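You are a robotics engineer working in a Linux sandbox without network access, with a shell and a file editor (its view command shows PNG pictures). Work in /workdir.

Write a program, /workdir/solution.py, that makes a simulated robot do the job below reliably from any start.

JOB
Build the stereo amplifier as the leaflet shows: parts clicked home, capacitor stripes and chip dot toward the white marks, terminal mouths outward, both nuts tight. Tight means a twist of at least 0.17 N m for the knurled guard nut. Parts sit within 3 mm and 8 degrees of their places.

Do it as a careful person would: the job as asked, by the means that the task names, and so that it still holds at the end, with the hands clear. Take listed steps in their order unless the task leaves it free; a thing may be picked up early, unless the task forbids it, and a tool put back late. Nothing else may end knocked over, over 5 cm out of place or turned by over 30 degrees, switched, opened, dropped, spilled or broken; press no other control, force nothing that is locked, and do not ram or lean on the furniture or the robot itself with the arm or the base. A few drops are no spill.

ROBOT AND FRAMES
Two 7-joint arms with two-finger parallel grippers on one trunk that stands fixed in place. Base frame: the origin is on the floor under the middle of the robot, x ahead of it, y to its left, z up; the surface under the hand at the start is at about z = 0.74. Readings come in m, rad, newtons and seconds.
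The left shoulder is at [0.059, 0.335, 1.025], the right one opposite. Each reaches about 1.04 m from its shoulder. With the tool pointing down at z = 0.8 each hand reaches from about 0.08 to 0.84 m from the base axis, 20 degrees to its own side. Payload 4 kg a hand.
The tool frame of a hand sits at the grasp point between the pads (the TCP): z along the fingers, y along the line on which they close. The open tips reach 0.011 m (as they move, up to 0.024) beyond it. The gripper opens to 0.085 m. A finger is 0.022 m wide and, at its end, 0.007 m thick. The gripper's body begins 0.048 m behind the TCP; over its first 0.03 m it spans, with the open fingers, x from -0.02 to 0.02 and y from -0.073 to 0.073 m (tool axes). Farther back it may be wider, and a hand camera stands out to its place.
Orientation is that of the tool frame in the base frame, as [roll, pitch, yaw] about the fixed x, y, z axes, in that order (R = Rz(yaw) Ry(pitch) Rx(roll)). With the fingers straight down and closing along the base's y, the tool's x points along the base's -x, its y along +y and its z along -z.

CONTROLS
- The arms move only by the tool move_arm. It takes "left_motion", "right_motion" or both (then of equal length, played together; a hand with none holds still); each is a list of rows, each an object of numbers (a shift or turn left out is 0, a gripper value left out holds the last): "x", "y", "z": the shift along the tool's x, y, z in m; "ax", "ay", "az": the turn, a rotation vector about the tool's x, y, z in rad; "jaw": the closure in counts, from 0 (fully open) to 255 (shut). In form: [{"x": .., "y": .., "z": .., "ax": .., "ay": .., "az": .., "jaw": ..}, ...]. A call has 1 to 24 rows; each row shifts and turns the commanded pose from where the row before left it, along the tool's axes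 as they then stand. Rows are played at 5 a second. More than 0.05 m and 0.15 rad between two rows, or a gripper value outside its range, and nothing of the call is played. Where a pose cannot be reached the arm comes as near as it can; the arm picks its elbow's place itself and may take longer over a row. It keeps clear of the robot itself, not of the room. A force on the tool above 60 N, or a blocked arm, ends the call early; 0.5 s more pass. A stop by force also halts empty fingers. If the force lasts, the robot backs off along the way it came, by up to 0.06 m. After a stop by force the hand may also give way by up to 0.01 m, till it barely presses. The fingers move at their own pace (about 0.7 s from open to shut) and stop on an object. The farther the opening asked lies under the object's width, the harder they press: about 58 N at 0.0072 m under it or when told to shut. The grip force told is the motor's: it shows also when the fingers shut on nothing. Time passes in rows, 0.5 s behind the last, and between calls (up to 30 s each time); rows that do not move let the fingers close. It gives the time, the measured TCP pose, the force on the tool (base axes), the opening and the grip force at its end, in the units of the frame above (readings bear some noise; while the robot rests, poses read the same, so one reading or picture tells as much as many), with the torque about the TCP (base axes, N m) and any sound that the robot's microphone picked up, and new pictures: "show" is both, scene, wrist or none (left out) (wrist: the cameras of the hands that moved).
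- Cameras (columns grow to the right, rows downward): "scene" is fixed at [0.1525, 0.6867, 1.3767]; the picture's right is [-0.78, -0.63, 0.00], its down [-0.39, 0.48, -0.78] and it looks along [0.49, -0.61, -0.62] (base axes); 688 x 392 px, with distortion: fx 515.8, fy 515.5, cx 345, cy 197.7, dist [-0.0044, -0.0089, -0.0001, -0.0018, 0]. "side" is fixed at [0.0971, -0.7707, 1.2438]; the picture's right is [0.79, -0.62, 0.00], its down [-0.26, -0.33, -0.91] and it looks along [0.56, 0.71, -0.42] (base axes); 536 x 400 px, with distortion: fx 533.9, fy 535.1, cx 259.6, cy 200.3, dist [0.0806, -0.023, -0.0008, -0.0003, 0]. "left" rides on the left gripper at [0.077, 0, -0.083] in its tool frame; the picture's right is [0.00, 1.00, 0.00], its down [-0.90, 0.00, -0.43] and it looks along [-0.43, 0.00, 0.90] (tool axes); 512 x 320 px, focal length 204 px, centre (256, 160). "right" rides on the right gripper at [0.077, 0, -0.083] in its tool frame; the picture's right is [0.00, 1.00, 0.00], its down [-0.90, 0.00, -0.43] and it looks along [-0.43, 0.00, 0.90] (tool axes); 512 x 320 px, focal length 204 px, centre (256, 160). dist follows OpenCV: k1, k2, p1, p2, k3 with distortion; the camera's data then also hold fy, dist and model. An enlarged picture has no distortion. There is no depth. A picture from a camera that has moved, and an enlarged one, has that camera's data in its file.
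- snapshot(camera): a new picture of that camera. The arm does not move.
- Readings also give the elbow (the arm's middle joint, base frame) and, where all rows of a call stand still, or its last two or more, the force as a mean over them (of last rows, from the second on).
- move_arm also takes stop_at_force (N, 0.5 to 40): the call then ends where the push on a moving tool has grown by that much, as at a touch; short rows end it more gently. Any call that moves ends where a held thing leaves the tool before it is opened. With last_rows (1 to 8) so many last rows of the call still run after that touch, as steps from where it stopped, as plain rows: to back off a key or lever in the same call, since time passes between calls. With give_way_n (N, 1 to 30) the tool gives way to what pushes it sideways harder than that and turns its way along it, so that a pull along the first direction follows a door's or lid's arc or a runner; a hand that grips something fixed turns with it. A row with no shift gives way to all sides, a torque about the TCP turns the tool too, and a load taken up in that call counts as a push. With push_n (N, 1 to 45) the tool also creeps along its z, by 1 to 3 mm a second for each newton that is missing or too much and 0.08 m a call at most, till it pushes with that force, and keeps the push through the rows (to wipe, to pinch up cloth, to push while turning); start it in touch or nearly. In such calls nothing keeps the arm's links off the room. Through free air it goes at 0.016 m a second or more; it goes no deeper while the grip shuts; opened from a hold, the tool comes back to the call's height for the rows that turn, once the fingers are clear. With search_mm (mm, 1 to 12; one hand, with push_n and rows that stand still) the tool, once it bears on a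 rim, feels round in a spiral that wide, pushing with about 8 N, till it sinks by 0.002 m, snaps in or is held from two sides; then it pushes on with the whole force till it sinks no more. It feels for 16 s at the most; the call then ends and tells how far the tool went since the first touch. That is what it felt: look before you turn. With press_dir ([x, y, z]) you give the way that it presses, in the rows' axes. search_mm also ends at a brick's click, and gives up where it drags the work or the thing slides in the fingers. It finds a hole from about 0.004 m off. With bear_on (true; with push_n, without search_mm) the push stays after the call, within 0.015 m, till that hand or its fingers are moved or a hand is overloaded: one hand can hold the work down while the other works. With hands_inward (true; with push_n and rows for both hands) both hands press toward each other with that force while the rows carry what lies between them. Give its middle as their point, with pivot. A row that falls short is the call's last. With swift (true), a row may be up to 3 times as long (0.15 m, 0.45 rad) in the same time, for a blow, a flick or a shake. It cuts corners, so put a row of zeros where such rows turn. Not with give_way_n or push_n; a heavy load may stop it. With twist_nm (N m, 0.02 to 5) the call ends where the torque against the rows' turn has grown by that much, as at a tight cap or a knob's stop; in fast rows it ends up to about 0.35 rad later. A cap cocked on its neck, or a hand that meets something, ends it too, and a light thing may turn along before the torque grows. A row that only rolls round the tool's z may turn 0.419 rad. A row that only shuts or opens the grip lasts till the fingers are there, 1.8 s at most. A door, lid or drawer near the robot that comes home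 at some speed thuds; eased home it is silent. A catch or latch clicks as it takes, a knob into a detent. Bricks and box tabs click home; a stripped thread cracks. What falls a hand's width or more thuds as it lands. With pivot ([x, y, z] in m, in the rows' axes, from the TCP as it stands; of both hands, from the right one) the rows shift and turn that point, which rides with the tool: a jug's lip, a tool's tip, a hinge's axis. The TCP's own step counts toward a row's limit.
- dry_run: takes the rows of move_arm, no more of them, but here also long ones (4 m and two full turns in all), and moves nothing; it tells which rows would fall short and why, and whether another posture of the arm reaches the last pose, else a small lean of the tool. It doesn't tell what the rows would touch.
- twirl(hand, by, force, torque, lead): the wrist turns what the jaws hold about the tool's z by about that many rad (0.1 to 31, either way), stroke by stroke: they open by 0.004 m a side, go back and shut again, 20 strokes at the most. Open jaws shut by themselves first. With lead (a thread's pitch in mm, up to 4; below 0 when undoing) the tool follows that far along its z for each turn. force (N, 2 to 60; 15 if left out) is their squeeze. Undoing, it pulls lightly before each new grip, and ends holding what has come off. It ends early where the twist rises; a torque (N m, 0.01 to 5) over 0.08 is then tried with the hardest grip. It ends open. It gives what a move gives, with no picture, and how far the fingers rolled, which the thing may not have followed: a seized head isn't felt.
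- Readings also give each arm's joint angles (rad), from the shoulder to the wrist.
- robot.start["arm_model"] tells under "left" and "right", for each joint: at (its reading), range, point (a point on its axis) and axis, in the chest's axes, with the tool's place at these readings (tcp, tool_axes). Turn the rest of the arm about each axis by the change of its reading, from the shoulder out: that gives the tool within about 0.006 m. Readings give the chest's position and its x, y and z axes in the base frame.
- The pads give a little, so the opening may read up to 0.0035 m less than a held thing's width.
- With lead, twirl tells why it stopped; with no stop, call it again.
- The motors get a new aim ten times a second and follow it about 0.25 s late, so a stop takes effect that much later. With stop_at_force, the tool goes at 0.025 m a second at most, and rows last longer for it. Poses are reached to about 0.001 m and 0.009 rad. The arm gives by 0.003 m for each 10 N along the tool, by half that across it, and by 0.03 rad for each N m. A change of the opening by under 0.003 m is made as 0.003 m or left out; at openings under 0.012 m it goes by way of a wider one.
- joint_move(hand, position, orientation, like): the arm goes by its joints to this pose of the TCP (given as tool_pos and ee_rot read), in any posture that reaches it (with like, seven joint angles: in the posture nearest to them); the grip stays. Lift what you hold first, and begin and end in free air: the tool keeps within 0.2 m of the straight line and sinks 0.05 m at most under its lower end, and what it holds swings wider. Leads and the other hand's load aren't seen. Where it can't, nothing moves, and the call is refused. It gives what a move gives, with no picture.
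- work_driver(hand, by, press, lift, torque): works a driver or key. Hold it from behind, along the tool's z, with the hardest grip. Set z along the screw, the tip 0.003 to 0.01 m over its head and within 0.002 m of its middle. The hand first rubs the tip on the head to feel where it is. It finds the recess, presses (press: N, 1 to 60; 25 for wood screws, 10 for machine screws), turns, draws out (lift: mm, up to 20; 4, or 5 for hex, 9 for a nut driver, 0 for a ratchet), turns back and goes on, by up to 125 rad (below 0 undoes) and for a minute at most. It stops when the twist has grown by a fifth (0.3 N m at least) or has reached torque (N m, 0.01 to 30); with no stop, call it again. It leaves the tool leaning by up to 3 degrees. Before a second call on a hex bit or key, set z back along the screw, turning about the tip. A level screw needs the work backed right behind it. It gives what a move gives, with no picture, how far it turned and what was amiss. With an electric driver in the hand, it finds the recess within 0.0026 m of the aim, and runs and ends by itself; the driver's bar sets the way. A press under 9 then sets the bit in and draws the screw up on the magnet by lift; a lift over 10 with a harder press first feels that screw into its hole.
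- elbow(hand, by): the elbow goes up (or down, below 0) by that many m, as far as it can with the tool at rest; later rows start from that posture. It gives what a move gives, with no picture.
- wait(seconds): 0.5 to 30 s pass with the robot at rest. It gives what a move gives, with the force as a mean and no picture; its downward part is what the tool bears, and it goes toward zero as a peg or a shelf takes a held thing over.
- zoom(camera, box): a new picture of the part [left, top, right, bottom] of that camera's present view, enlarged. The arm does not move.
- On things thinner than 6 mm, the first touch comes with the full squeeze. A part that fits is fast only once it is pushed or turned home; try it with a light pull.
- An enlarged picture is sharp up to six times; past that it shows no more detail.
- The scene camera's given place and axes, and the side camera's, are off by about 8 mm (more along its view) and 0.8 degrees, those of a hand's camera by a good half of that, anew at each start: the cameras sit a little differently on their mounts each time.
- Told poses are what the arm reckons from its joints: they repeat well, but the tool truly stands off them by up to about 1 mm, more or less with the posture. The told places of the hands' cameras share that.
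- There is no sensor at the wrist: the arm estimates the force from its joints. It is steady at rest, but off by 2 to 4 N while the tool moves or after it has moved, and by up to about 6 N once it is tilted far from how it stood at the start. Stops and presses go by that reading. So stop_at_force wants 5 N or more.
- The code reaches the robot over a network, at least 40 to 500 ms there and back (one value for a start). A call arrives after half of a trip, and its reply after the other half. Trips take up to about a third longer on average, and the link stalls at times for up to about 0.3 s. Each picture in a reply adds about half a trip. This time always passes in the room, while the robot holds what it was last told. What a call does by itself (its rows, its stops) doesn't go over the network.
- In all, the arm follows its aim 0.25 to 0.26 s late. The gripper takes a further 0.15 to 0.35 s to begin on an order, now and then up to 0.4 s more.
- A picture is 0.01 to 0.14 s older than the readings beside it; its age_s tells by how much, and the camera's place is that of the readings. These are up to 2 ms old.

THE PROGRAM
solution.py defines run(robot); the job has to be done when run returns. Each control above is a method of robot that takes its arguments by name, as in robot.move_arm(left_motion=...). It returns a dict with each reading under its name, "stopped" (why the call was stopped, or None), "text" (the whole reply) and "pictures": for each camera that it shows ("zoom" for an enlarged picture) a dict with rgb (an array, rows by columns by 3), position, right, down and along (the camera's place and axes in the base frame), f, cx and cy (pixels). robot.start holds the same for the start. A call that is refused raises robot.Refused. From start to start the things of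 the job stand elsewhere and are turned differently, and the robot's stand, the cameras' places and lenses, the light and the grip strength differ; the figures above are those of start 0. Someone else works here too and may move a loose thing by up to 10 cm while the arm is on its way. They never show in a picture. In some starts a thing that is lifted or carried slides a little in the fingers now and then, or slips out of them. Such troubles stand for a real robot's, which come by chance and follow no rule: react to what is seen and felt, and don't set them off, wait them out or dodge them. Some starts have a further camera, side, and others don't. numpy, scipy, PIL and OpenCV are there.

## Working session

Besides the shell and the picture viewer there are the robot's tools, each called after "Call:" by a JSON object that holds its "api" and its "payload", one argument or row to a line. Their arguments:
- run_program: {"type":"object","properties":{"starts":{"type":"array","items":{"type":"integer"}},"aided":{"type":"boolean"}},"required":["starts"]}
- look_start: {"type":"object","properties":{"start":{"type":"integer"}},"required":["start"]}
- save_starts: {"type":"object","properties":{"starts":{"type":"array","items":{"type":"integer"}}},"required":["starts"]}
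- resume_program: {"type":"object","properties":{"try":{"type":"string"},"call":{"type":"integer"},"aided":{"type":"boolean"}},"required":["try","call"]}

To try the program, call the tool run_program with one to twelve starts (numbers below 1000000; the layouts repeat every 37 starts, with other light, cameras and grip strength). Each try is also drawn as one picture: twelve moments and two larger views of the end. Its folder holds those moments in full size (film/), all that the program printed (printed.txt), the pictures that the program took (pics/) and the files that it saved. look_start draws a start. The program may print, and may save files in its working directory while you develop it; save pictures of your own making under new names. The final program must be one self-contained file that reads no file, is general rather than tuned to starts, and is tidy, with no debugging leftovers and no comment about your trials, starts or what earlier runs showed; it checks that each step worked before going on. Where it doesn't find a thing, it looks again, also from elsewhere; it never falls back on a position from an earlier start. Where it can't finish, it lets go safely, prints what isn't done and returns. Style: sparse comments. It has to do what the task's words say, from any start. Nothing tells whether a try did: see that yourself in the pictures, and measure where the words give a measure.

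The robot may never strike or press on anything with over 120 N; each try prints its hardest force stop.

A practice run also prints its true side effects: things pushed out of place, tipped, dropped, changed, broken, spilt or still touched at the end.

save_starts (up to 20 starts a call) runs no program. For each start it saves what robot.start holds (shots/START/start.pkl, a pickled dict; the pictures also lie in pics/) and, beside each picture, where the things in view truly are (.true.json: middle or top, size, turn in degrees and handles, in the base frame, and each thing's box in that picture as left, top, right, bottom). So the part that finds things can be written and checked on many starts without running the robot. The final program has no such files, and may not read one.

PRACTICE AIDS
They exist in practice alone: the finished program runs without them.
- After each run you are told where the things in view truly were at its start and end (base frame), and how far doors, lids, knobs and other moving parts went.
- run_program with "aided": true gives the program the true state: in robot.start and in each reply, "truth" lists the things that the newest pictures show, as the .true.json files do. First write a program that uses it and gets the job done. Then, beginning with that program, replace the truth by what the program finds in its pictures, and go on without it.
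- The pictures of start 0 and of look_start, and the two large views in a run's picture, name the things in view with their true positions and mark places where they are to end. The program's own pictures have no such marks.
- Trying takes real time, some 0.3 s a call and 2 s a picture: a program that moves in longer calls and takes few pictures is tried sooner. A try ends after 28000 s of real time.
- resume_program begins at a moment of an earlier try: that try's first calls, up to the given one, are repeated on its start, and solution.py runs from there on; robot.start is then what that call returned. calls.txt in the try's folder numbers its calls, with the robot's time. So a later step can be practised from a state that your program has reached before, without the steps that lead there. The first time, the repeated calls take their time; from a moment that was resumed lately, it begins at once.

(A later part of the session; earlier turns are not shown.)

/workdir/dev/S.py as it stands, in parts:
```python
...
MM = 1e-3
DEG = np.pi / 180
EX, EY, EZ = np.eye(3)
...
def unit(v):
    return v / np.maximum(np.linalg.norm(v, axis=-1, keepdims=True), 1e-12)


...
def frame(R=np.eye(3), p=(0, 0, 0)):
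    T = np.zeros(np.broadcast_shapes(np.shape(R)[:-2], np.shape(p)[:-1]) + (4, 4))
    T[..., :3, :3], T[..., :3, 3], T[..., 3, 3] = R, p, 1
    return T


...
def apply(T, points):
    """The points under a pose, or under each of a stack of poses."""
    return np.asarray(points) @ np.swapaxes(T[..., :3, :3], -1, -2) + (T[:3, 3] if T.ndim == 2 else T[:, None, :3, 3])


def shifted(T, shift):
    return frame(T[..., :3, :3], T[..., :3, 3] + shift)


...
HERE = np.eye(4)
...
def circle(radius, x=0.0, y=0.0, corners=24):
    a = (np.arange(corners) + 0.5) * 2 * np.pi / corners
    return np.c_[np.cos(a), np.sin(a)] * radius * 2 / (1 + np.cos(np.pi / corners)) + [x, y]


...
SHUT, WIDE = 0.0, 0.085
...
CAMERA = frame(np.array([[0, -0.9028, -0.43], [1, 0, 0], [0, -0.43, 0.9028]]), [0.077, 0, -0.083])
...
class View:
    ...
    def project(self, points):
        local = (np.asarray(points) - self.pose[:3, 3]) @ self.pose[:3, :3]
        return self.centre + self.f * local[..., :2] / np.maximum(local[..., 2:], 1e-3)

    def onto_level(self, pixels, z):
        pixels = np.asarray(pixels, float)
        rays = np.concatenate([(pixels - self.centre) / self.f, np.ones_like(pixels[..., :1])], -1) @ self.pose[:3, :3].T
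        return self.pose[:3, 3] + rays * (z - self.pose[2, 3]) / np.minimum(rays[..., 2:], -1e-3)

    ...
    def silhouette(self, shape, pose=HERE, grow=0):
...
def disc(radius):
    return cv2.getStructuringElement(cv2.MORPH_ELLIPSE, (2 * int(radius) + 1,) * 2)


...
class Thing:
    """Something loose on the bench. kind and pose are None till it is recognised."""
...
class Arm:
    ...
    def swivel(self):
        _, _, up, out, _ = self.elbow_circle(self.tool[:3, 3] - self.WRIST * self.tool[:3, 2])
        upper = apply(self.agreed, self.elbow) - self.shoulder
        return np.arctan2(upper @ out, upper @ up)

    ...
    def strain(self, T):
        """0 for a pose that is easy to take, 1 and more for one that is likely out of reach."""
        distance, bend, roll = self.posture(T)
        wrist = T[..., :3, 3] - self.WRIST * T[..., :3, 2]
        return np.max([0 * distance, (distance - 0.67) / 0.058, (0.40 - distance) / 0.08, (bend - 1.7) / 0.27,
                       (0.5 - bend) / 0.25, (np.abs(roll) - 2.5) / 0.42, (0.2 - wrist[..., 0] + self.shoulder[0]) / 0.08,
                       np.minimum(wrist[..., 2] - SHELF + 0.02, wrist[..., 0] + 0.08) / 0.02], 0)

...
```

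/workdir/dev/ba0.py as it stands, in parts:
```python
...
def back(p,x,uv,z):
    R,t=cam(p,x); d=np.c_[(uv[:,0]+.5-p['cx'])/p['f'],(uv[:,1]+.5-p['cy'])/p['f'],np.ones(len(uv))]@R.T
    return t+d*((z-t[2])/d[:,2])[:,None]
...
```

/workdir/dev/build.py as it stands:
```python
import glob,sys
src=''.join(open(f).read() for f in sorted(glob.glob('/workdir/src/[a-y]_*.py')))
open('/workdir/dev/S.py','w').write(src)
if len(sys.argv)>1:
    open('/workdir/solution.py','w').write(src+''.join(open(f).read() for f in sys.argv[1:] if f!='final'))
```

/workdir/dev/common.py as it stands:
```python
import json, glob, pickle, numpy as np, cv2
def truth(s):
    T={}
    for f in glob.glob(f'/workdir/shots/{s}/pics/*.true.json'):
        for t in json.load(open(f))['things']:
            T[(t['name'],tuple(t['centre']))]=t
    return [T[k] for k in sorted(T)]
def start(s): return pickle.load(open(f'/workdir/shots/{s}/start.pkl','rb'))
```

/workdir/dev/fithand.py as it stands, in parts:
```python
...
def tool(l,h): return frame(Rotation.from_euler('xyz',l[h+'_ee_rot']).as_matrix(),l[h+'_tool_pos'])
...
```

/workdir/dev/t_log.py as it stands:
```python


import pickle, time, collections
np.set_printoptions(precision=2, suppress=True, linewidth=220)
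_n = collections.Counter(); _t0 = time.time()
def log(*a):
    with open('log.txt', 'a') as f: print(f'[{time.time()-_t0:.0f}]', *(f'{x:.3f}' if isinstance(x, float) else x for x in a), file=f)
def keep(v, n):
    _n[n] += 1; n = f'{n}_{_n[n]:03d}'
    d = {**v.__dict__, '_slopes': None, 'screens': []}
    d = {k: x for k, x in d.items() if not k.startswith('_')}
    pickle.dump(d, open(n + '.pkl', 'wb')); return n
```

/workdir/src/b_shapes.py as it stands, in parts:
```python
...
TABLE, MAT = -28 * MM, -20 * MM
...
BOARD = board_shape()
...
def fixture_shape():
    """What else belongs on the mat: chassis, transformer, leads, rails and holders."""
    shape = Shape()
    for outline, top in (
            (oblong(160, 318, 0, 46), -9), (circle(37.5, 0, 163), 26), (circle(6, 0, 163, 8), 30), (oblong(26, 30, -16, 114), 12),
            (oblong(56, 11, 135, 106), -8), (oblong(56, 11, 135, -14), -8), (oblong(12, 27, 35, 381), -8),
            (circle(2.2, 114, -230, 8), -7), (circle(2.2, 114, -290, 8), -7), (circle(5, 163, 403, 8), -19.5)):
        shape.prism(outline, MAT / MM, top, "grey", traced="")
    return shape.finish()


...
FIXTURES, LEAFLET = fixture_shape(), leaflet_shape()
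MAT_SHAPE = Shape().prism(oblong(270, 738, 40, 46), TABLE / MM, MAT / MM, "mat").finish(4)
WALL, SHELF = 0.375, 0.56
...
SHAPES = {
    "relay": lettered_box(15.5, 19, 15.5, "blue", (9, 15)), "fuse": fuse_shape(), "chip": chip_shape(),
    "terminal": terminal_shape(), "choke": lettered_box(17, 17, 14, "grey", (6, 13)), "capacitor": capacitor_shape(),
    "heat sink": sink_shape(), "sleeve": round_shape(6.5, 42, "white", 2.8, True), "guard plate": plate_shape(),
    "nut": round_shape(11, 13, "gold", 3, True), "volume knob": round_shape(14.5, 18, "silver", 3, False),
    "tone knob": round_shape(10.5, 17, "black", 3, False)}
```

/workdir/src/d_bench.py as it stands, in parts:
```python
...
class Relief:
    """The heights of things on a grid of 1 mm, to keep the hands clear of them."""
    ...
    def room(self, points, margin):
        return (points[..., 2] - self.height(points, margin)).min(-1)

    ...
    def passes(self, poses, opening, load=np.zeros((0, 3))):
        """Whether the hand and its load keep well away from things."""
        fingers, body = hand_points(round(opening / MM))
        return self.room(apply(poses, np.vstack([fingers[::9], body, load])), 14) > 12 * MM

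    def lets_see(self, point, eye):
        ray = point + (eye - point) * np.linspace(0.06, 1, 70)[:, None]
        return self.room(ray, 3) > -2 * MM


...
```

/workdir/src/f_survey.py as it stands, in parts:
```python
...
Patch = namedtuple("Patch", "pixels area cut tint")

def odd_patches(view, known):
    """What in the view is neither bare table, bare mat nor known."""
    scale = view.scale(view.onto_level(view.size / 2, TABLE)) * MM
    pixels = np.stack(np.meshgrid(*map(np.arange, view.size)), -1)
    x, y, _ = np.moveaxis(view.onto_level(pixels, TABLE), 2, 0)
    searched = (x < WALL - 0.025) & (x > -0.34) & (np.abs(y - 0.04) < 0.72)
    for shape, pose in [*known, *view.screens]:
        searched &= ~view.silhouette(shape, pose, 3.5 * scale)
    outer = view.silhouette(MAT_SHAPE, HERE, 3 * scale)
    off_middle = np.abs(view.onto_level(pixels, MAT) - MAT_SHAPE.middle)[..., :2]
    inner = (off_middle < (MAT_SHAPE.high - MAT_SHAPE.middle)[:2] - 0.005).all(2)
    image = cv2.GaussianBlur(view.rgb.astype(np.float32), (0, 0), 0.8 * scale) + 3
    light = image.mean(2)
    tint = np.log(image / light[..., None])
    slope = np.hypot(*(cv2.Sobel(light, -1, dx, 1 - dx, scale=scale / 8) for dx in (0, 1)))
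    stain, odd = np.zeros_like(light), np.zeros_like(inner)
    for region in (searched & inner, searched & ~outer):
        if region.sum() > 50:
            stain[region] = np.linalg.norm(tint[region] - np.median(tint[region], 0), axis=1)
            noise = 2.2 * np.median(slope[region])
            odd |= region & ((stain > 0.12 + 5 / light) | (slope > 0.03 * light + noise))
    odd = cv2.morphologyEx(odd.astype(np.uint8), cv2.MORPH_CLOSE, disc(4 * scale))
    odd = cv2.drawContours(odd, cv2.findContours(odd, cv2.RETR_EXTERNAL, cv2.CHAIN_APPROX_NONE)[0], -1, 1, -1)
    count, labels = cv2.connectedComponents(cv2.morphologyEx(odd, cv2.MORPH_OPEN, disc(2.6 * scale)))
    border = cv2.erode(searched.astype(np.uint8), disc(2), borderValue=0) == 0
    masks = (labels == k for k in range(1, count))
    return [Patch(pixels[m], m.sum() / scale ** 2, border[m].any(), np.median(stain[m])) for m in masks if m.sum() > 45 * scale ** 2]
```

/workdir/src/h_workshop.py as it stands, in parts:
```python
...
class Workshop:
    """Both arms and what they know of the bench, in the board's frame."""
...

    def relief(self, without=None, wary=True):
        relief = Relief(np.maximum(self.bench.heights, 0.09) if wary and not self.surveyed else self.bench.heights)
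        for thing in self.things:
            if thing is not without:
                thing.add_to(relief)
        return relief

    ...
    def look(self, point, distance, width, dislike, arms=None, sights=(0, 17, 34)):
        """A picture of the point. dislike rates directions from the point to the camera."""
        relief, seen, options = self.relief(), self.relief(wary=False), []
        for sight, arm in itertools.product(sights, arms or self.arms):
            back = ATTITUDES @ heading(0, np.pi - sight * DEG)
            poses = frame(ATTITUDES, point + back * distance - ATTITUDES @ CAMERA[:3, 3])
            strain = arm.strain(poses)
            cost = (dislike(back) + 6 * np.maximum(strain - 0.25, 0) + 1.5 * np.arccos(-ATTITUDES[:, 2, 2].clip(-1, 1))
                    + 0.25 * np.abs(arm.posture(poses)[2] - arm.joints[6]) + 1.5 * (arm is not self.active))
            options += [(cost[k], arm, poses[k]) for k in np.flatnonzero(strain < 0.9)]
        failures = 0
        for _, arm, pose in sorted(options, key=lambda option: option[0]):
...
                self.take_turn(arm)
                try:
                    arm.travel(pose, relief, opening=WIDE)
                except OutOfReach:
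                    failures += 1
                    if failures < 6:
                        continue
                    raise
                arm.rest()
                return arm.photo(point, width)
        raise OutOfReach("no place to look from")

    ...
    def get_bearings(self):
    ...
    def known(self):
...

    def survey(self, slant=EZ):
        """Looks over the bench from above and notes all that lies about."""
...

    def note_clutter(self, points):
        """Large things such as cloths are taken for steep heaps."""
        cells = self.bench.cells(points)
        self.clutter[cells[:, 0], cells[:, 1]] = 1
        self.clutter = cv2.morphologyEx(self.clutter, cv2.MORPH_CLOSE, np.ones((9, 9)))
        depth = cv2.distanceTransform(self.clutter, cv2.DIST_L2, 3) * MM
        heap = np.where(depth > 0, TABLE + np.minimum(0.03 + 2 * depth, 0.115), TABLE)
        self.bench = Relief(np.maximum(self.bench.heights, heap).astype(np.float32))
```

View /tmp/a.png

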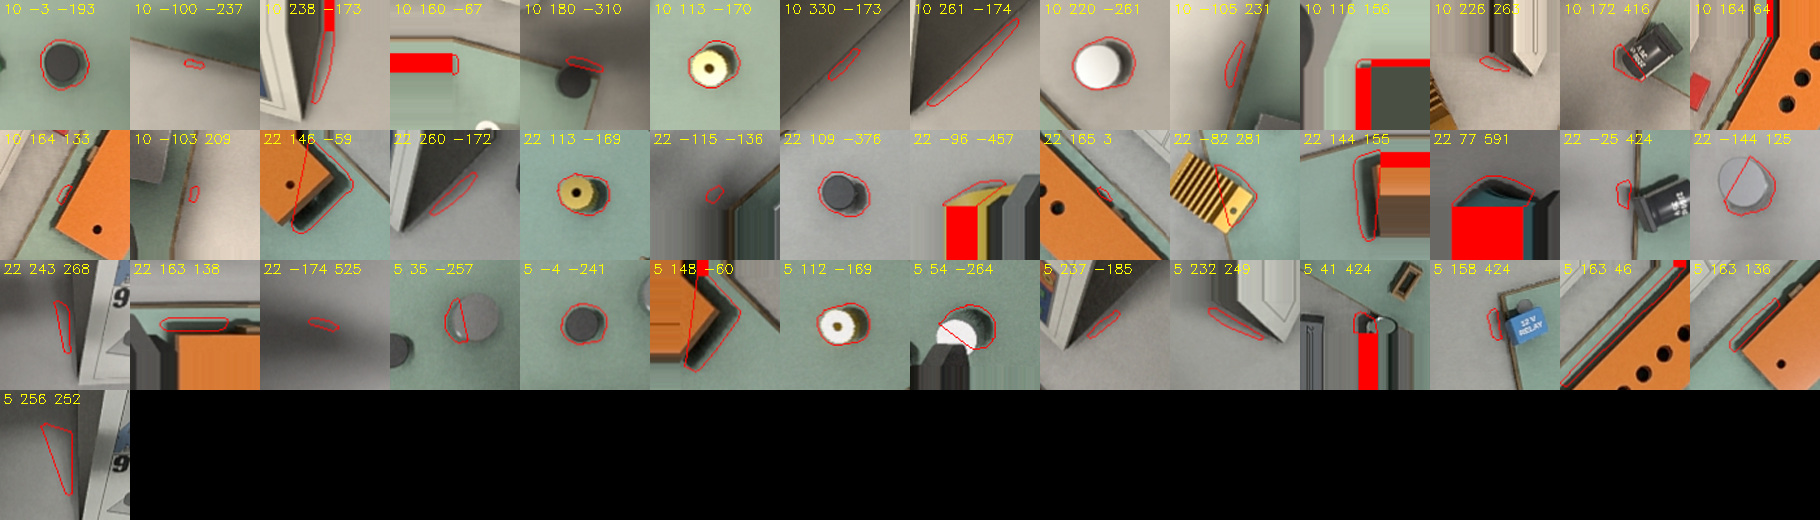

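```bash
cd /workdir; python3 - <<'E'
s=open('/workdir/src/f_survey.py').read()
a=s.index("def odd_patches")
s=s[:a]+'''def odd_patches(view, known):
    """What in the view is neither bare table, bare mat nor known."""
    scale = view.scale(view.onto_level(view.size / 2, TABLE)) * MM
    pixels = np.stack(np.meshgrid(*map(np.arange, view.size)), -1)
    ground = view.onto_level(pixels, MAT)
    searched = (ground[..., 0] < WALL - 0.03) & (ground[..., 0] > -0.34) & (np.abs(ground[..., 1] - 0.04) < 0.72)
    for shape, pose in [*known, *view.screens]:
        searched &= ~view.silhouette(shape, pose, 3.5 * scale)
    beyond = (np.abs(ground - MAT_SHAPE.middle) - MAT_SHAPE.high + MAT_SHAPE.middle)[..., :2]
    inner, outer = beyond.max(2) < -0.005, ~view.silhouette(MAT_SHAPE, HERE, 4 * scale)
    image = cv2.GaussianBlur(view.rgb.astype(np.float32), (0, 0), 0.8 * scale) + 3
    light = image.mean(2)
    tint = np.log(image / light[..., None])
    slopes = np.stack([cv2.Sobel(light, -1, dx, 1 - dx, scale=scale / 8) for dx in (1, 0)], -1)
    along_rim = unit(view.project(ground + np.eye(3)[beyond.argmin(2)] * MM) - pixels)
    slope = np.where(inner | outer, np.linalg.norm(slopes, axis=2), np.abs((slopes * along_rim).sum(2)) * 0.8)
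    stain = np.zeros_like(light)
    for region in (searched & inner, searched & outer):
        if region.any():
            stain[region] = np.linalg.norm(tint[region] - np.median(tint[region], 0), axis=1)
    odd = searched & ((stain > 0.12 + 5 / light) | (slope > 0.03 * light + 2.2 * np.median(slope)))
    odd = cv2.morphologyEx(odd.astype(np.uint8), cv2.MORPH_CLOSE, disc(5 * scale))
    odd = cv2.drawContours(odd, cv2.findContours(odd, cv2.RETR_EXTERNAL, cv2.CHAIN_APPROX_NONE)[0], -1, 1, -1)
    count, labels = cv2.connectedComponents(cv2.morphologyEx(odd, cv2.MORPH_OPEN, disc(4.4 * scale)))
    border = cv2.erode(searched.astype(np.uint8), disc(2), borderValue=0) == 0
    masks = (labels == k for k in range(1, count))
    return [Patch(pixels[m], m.sum() / scale ** 2, border[m].any(), np.median(stain[m])) for m in masks]
'''
open('/workdir/src/f_survey.py','w').write(s)
s=open('/workdir/src/b_shapes.py').read()
s=s.replace('''(circle(2.2, 114, -230, 8), -7), (circle(2.2, 114, -290, 8), -7), (circle(5, 163, 403, 8), -19.5)):''','''(circle(2.2, 114, -230, 8), -7), (circle(2.2, 114, -290, 8), -7), (circle(5, 163, 403, 8), -19.5)):''')
open('/workdir/src/b_shapes.py','w').write(s)
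s=open('/workdir/src/h_workshop.py').read()
s=s.replace('''        return [(FIXTURES, HERE), (BOARD, HERE), (LEAFLET, self.leaflet)] + [(t.kind.shape, t.pose) for t in self.things if t.kind]''','''        parts = [(t.kind.shape, t.pose) for t in self.things if t.kind]
        shadows = [(shape, shifted(pose, EZ * -0.017)) for shape, pose in parts if shape.radius > 0.1]
        return [(FIXTURES, HERE), (BOARD, HERE), (LEAFLET, self.leaflet), *parts, *shadows]''')
s=s.replace('''    def note_clutter(''','''    def look_closely(self, point, earlier, width=0.115):
        """A slanting close view, from another side than the earlier ones."""
        sides = [unit((view.pose[:3, 3] - point)[:2]) for view in earlier]

        def dislike(back):
            alike = sum(3 * np.maximum(unit(back[:, :2]) @ side + 0.4, 0) ** 2 for side in sides)
            return ((np.arccos(back[:, 2]) - 36 * DEG) / (11 * DEG)) ** 2 + alike

        return self.look(point, 0.2, width, dislike)

    def note_clutter(''')
open('/workdir/src/h_workshop.py','w').write(s)
E
cat > dev/t_data.py <<'E'

def run(robot):
    w = Workshop(robot)
    w.get_bearings()
    plate = Thing(np.array([.135, .046, -.008])); plate.kind = namedtuple('K', 'shape')(SHAPES['guard plate']); plate.pose = frame(p=plate.spot); w.things.append(plate)
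    w.survey()
    todo = [t for t in w.things if not t.kind]; out = []
    while todo:
        t = min(todo, key=lambda t: np.linalg.norm(t.spot - w.active.tool[:3, 3])); todo.remove(t); vs = []
        try:
            for k in range(3): vs.append(w.look_closely(t.spot, vs))
        except Trouble as e: log('trouble', t.spot, e)
        out.append((t.spot, [keep(v, 'close') for v in vs])); log('thing', t.spot * 1e3, [v.hand for v in vs], [round(float(a.swivel()), 2) for a in w.arms])
    pickle.dump(out, open('things.pkl', 'wb'))
E
cd dev; python3 build.py t_log.py t_data.py; python3 evalsv.py ../runs/010_*; python3 mock.py 22; tail -22 /tmp/mock/log.txt
```

```text
010_start10 15 things 24 maxerr 10 miss []
010_start22 12 things 21 maxerr 8 miss []
010_start5 14 things 24 maxerr 9 miss []
22 calls 79 pics 38 robot s 137 cpu 7
[6] thing [-29.09 397.06 -16.  ] [] [0.45, 0.45]
[6] trouble [-0.1   0.29 -0.02] no place to look from
[6] thing [-100.33  290.45  -16.  ] [] [0.45, 0.45]
[6] trouble [-0.22  0.17 -0.02] no place to look from
[6] thing [-219.38  168.75  -16.  ] [] [0.45, 0.45]
[6] trouble [ 0.01 -0.15 -0.02] no place to look from
[6] thing [   6.98 -151.3   -16.  ] [] [0.45, 0.45]
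[6] thing [ -70.72 -130.87  -16.  ] ['left', 'left', 'left'] [0.45, 0.45]
[6] trouble [-0.16 -0.24 -0.02] no place to look from
[6] thing [-158.43 -236.48  -16.  ] [] [0.45, 0.45]
[6] trouble [-0.09 -0.23 -0.02] no place to look from
[6] thing [ -92.83 -233.81  -16.  ] [] [0.45, 0.45]
[6] trouble [-0.04 -0.2  -0.02] no place to look from
[6] thing [ -42.74 -200.32  -16.  ] [] [0.45, 0.45]
[6] trouble [-0.04 -0.3  -0.02] no place to look from
[6] thing [ -41.78 -298.54  -16.  ] [] [0.45, 0.45]
[7] trouble [ 0.04 -0.36 -0.02] no place to look from
[7] thing [  38.68 -357.21  -16.  ] [] [0.45, 0.45]
[7] trouble [ 0.06 -0.38 -0.02] no place to look from
[7] thing [  63.34 -376.56  -16.  ] [] [0.45, 0.45]
[7] thing [  75.25 -402.09  -16.  ] ['right', 'right', 'right'] [0.45, 0.45]
[7] thing [ 296.83 -203.66  -16.  ] ['right', 'right', 'right'] [0.45, 0.45]
```

```bash
cd /workdir; python3 - <<'E'
s=open('/workdir/src/h_workshop.py').read()
s=s.replace('''    def relief(self, without=None, wary=True):
        relief = Relief(np.maximum(self.bench.heights, 0.09) if wary and not self.surveyed else self.bench.heights)
        for thing in self.things:
            if thing is not without:
''','''    def relief(self, without=(), wary=True):
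        relief = Relief(np.maximum(self.bench.heights, 0.09) if wary and not self.surveyed else self.bench.heights)
        for thing in self.things:
            if thing not in without:
''')
s=s.replace('''        relief, seen, options = self.relief(), self.relief(wary=False), []
''','''        relief, options = self.relief(), []
        screens = self.relief([t for t in self.things if not t.kind or np.linalg.norm(t.spot - point) < 0.025], wary=False)
''')
s=s.replace('''            strain = arm.strain(poses)
''','''            strain = arm.strain(poses)
            hidden = ~screens.lets_see(point, point + back * distance)
''')
s=s.replace("+ 1.5 * (arm is not self.active))","+ 1.5 * (arm is not self.active) + 12 * hidden)")
s=s.replace("if seen.lets_see(point + EZ * 0.008, apply(pose, CAMERA[:3, 3])) and relief.passes(pose, WIDE):","if relief.passes(pose, WIDE):")
open('/workdir/src/h_workshop.py','w').write(s)
s=open('/workdir/src/d_bench.py').read()
s=s.replace('''    def lets_see(self, point, eye):
        ray = point + (eye - point) * np.linspace(0.06, 1, 70)[:, None]
        return self.room(ray, 3) > -2 * MM''','''    def lets_see(self, point, eyes):
        rays = point + (eyes[:, None] - point) * np.linspace(0.05, 1, 40)[:, None]
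        return self.room(rays, 3) > -1 * MM''')
open('/workdir/src/d_bench.py','w').write(s)
E
cd dev; python3 build.py t_log.py t_data.py; python3 mock.py 22 10; tail -22 /tmp/mock/log.txt | grep -v "'.*'.*'.*'.*'.*'"
```

```text
22 calls 182 pics 88 robot s 331 cpu 10
10 calls 172 pics 80 robot s 324 cpu 10
[14] sv [-0.26  0.17 -0.01] 0.363 sv_027
[15] sv [-0.14  0.48 -0.01] 0.314 sv_028
[15] sv [ 0.1   0.08 -0.01] 0.063 sv_029
[15] sv [ 0.29  0.32 -0.01] 0.042 sv_030
```

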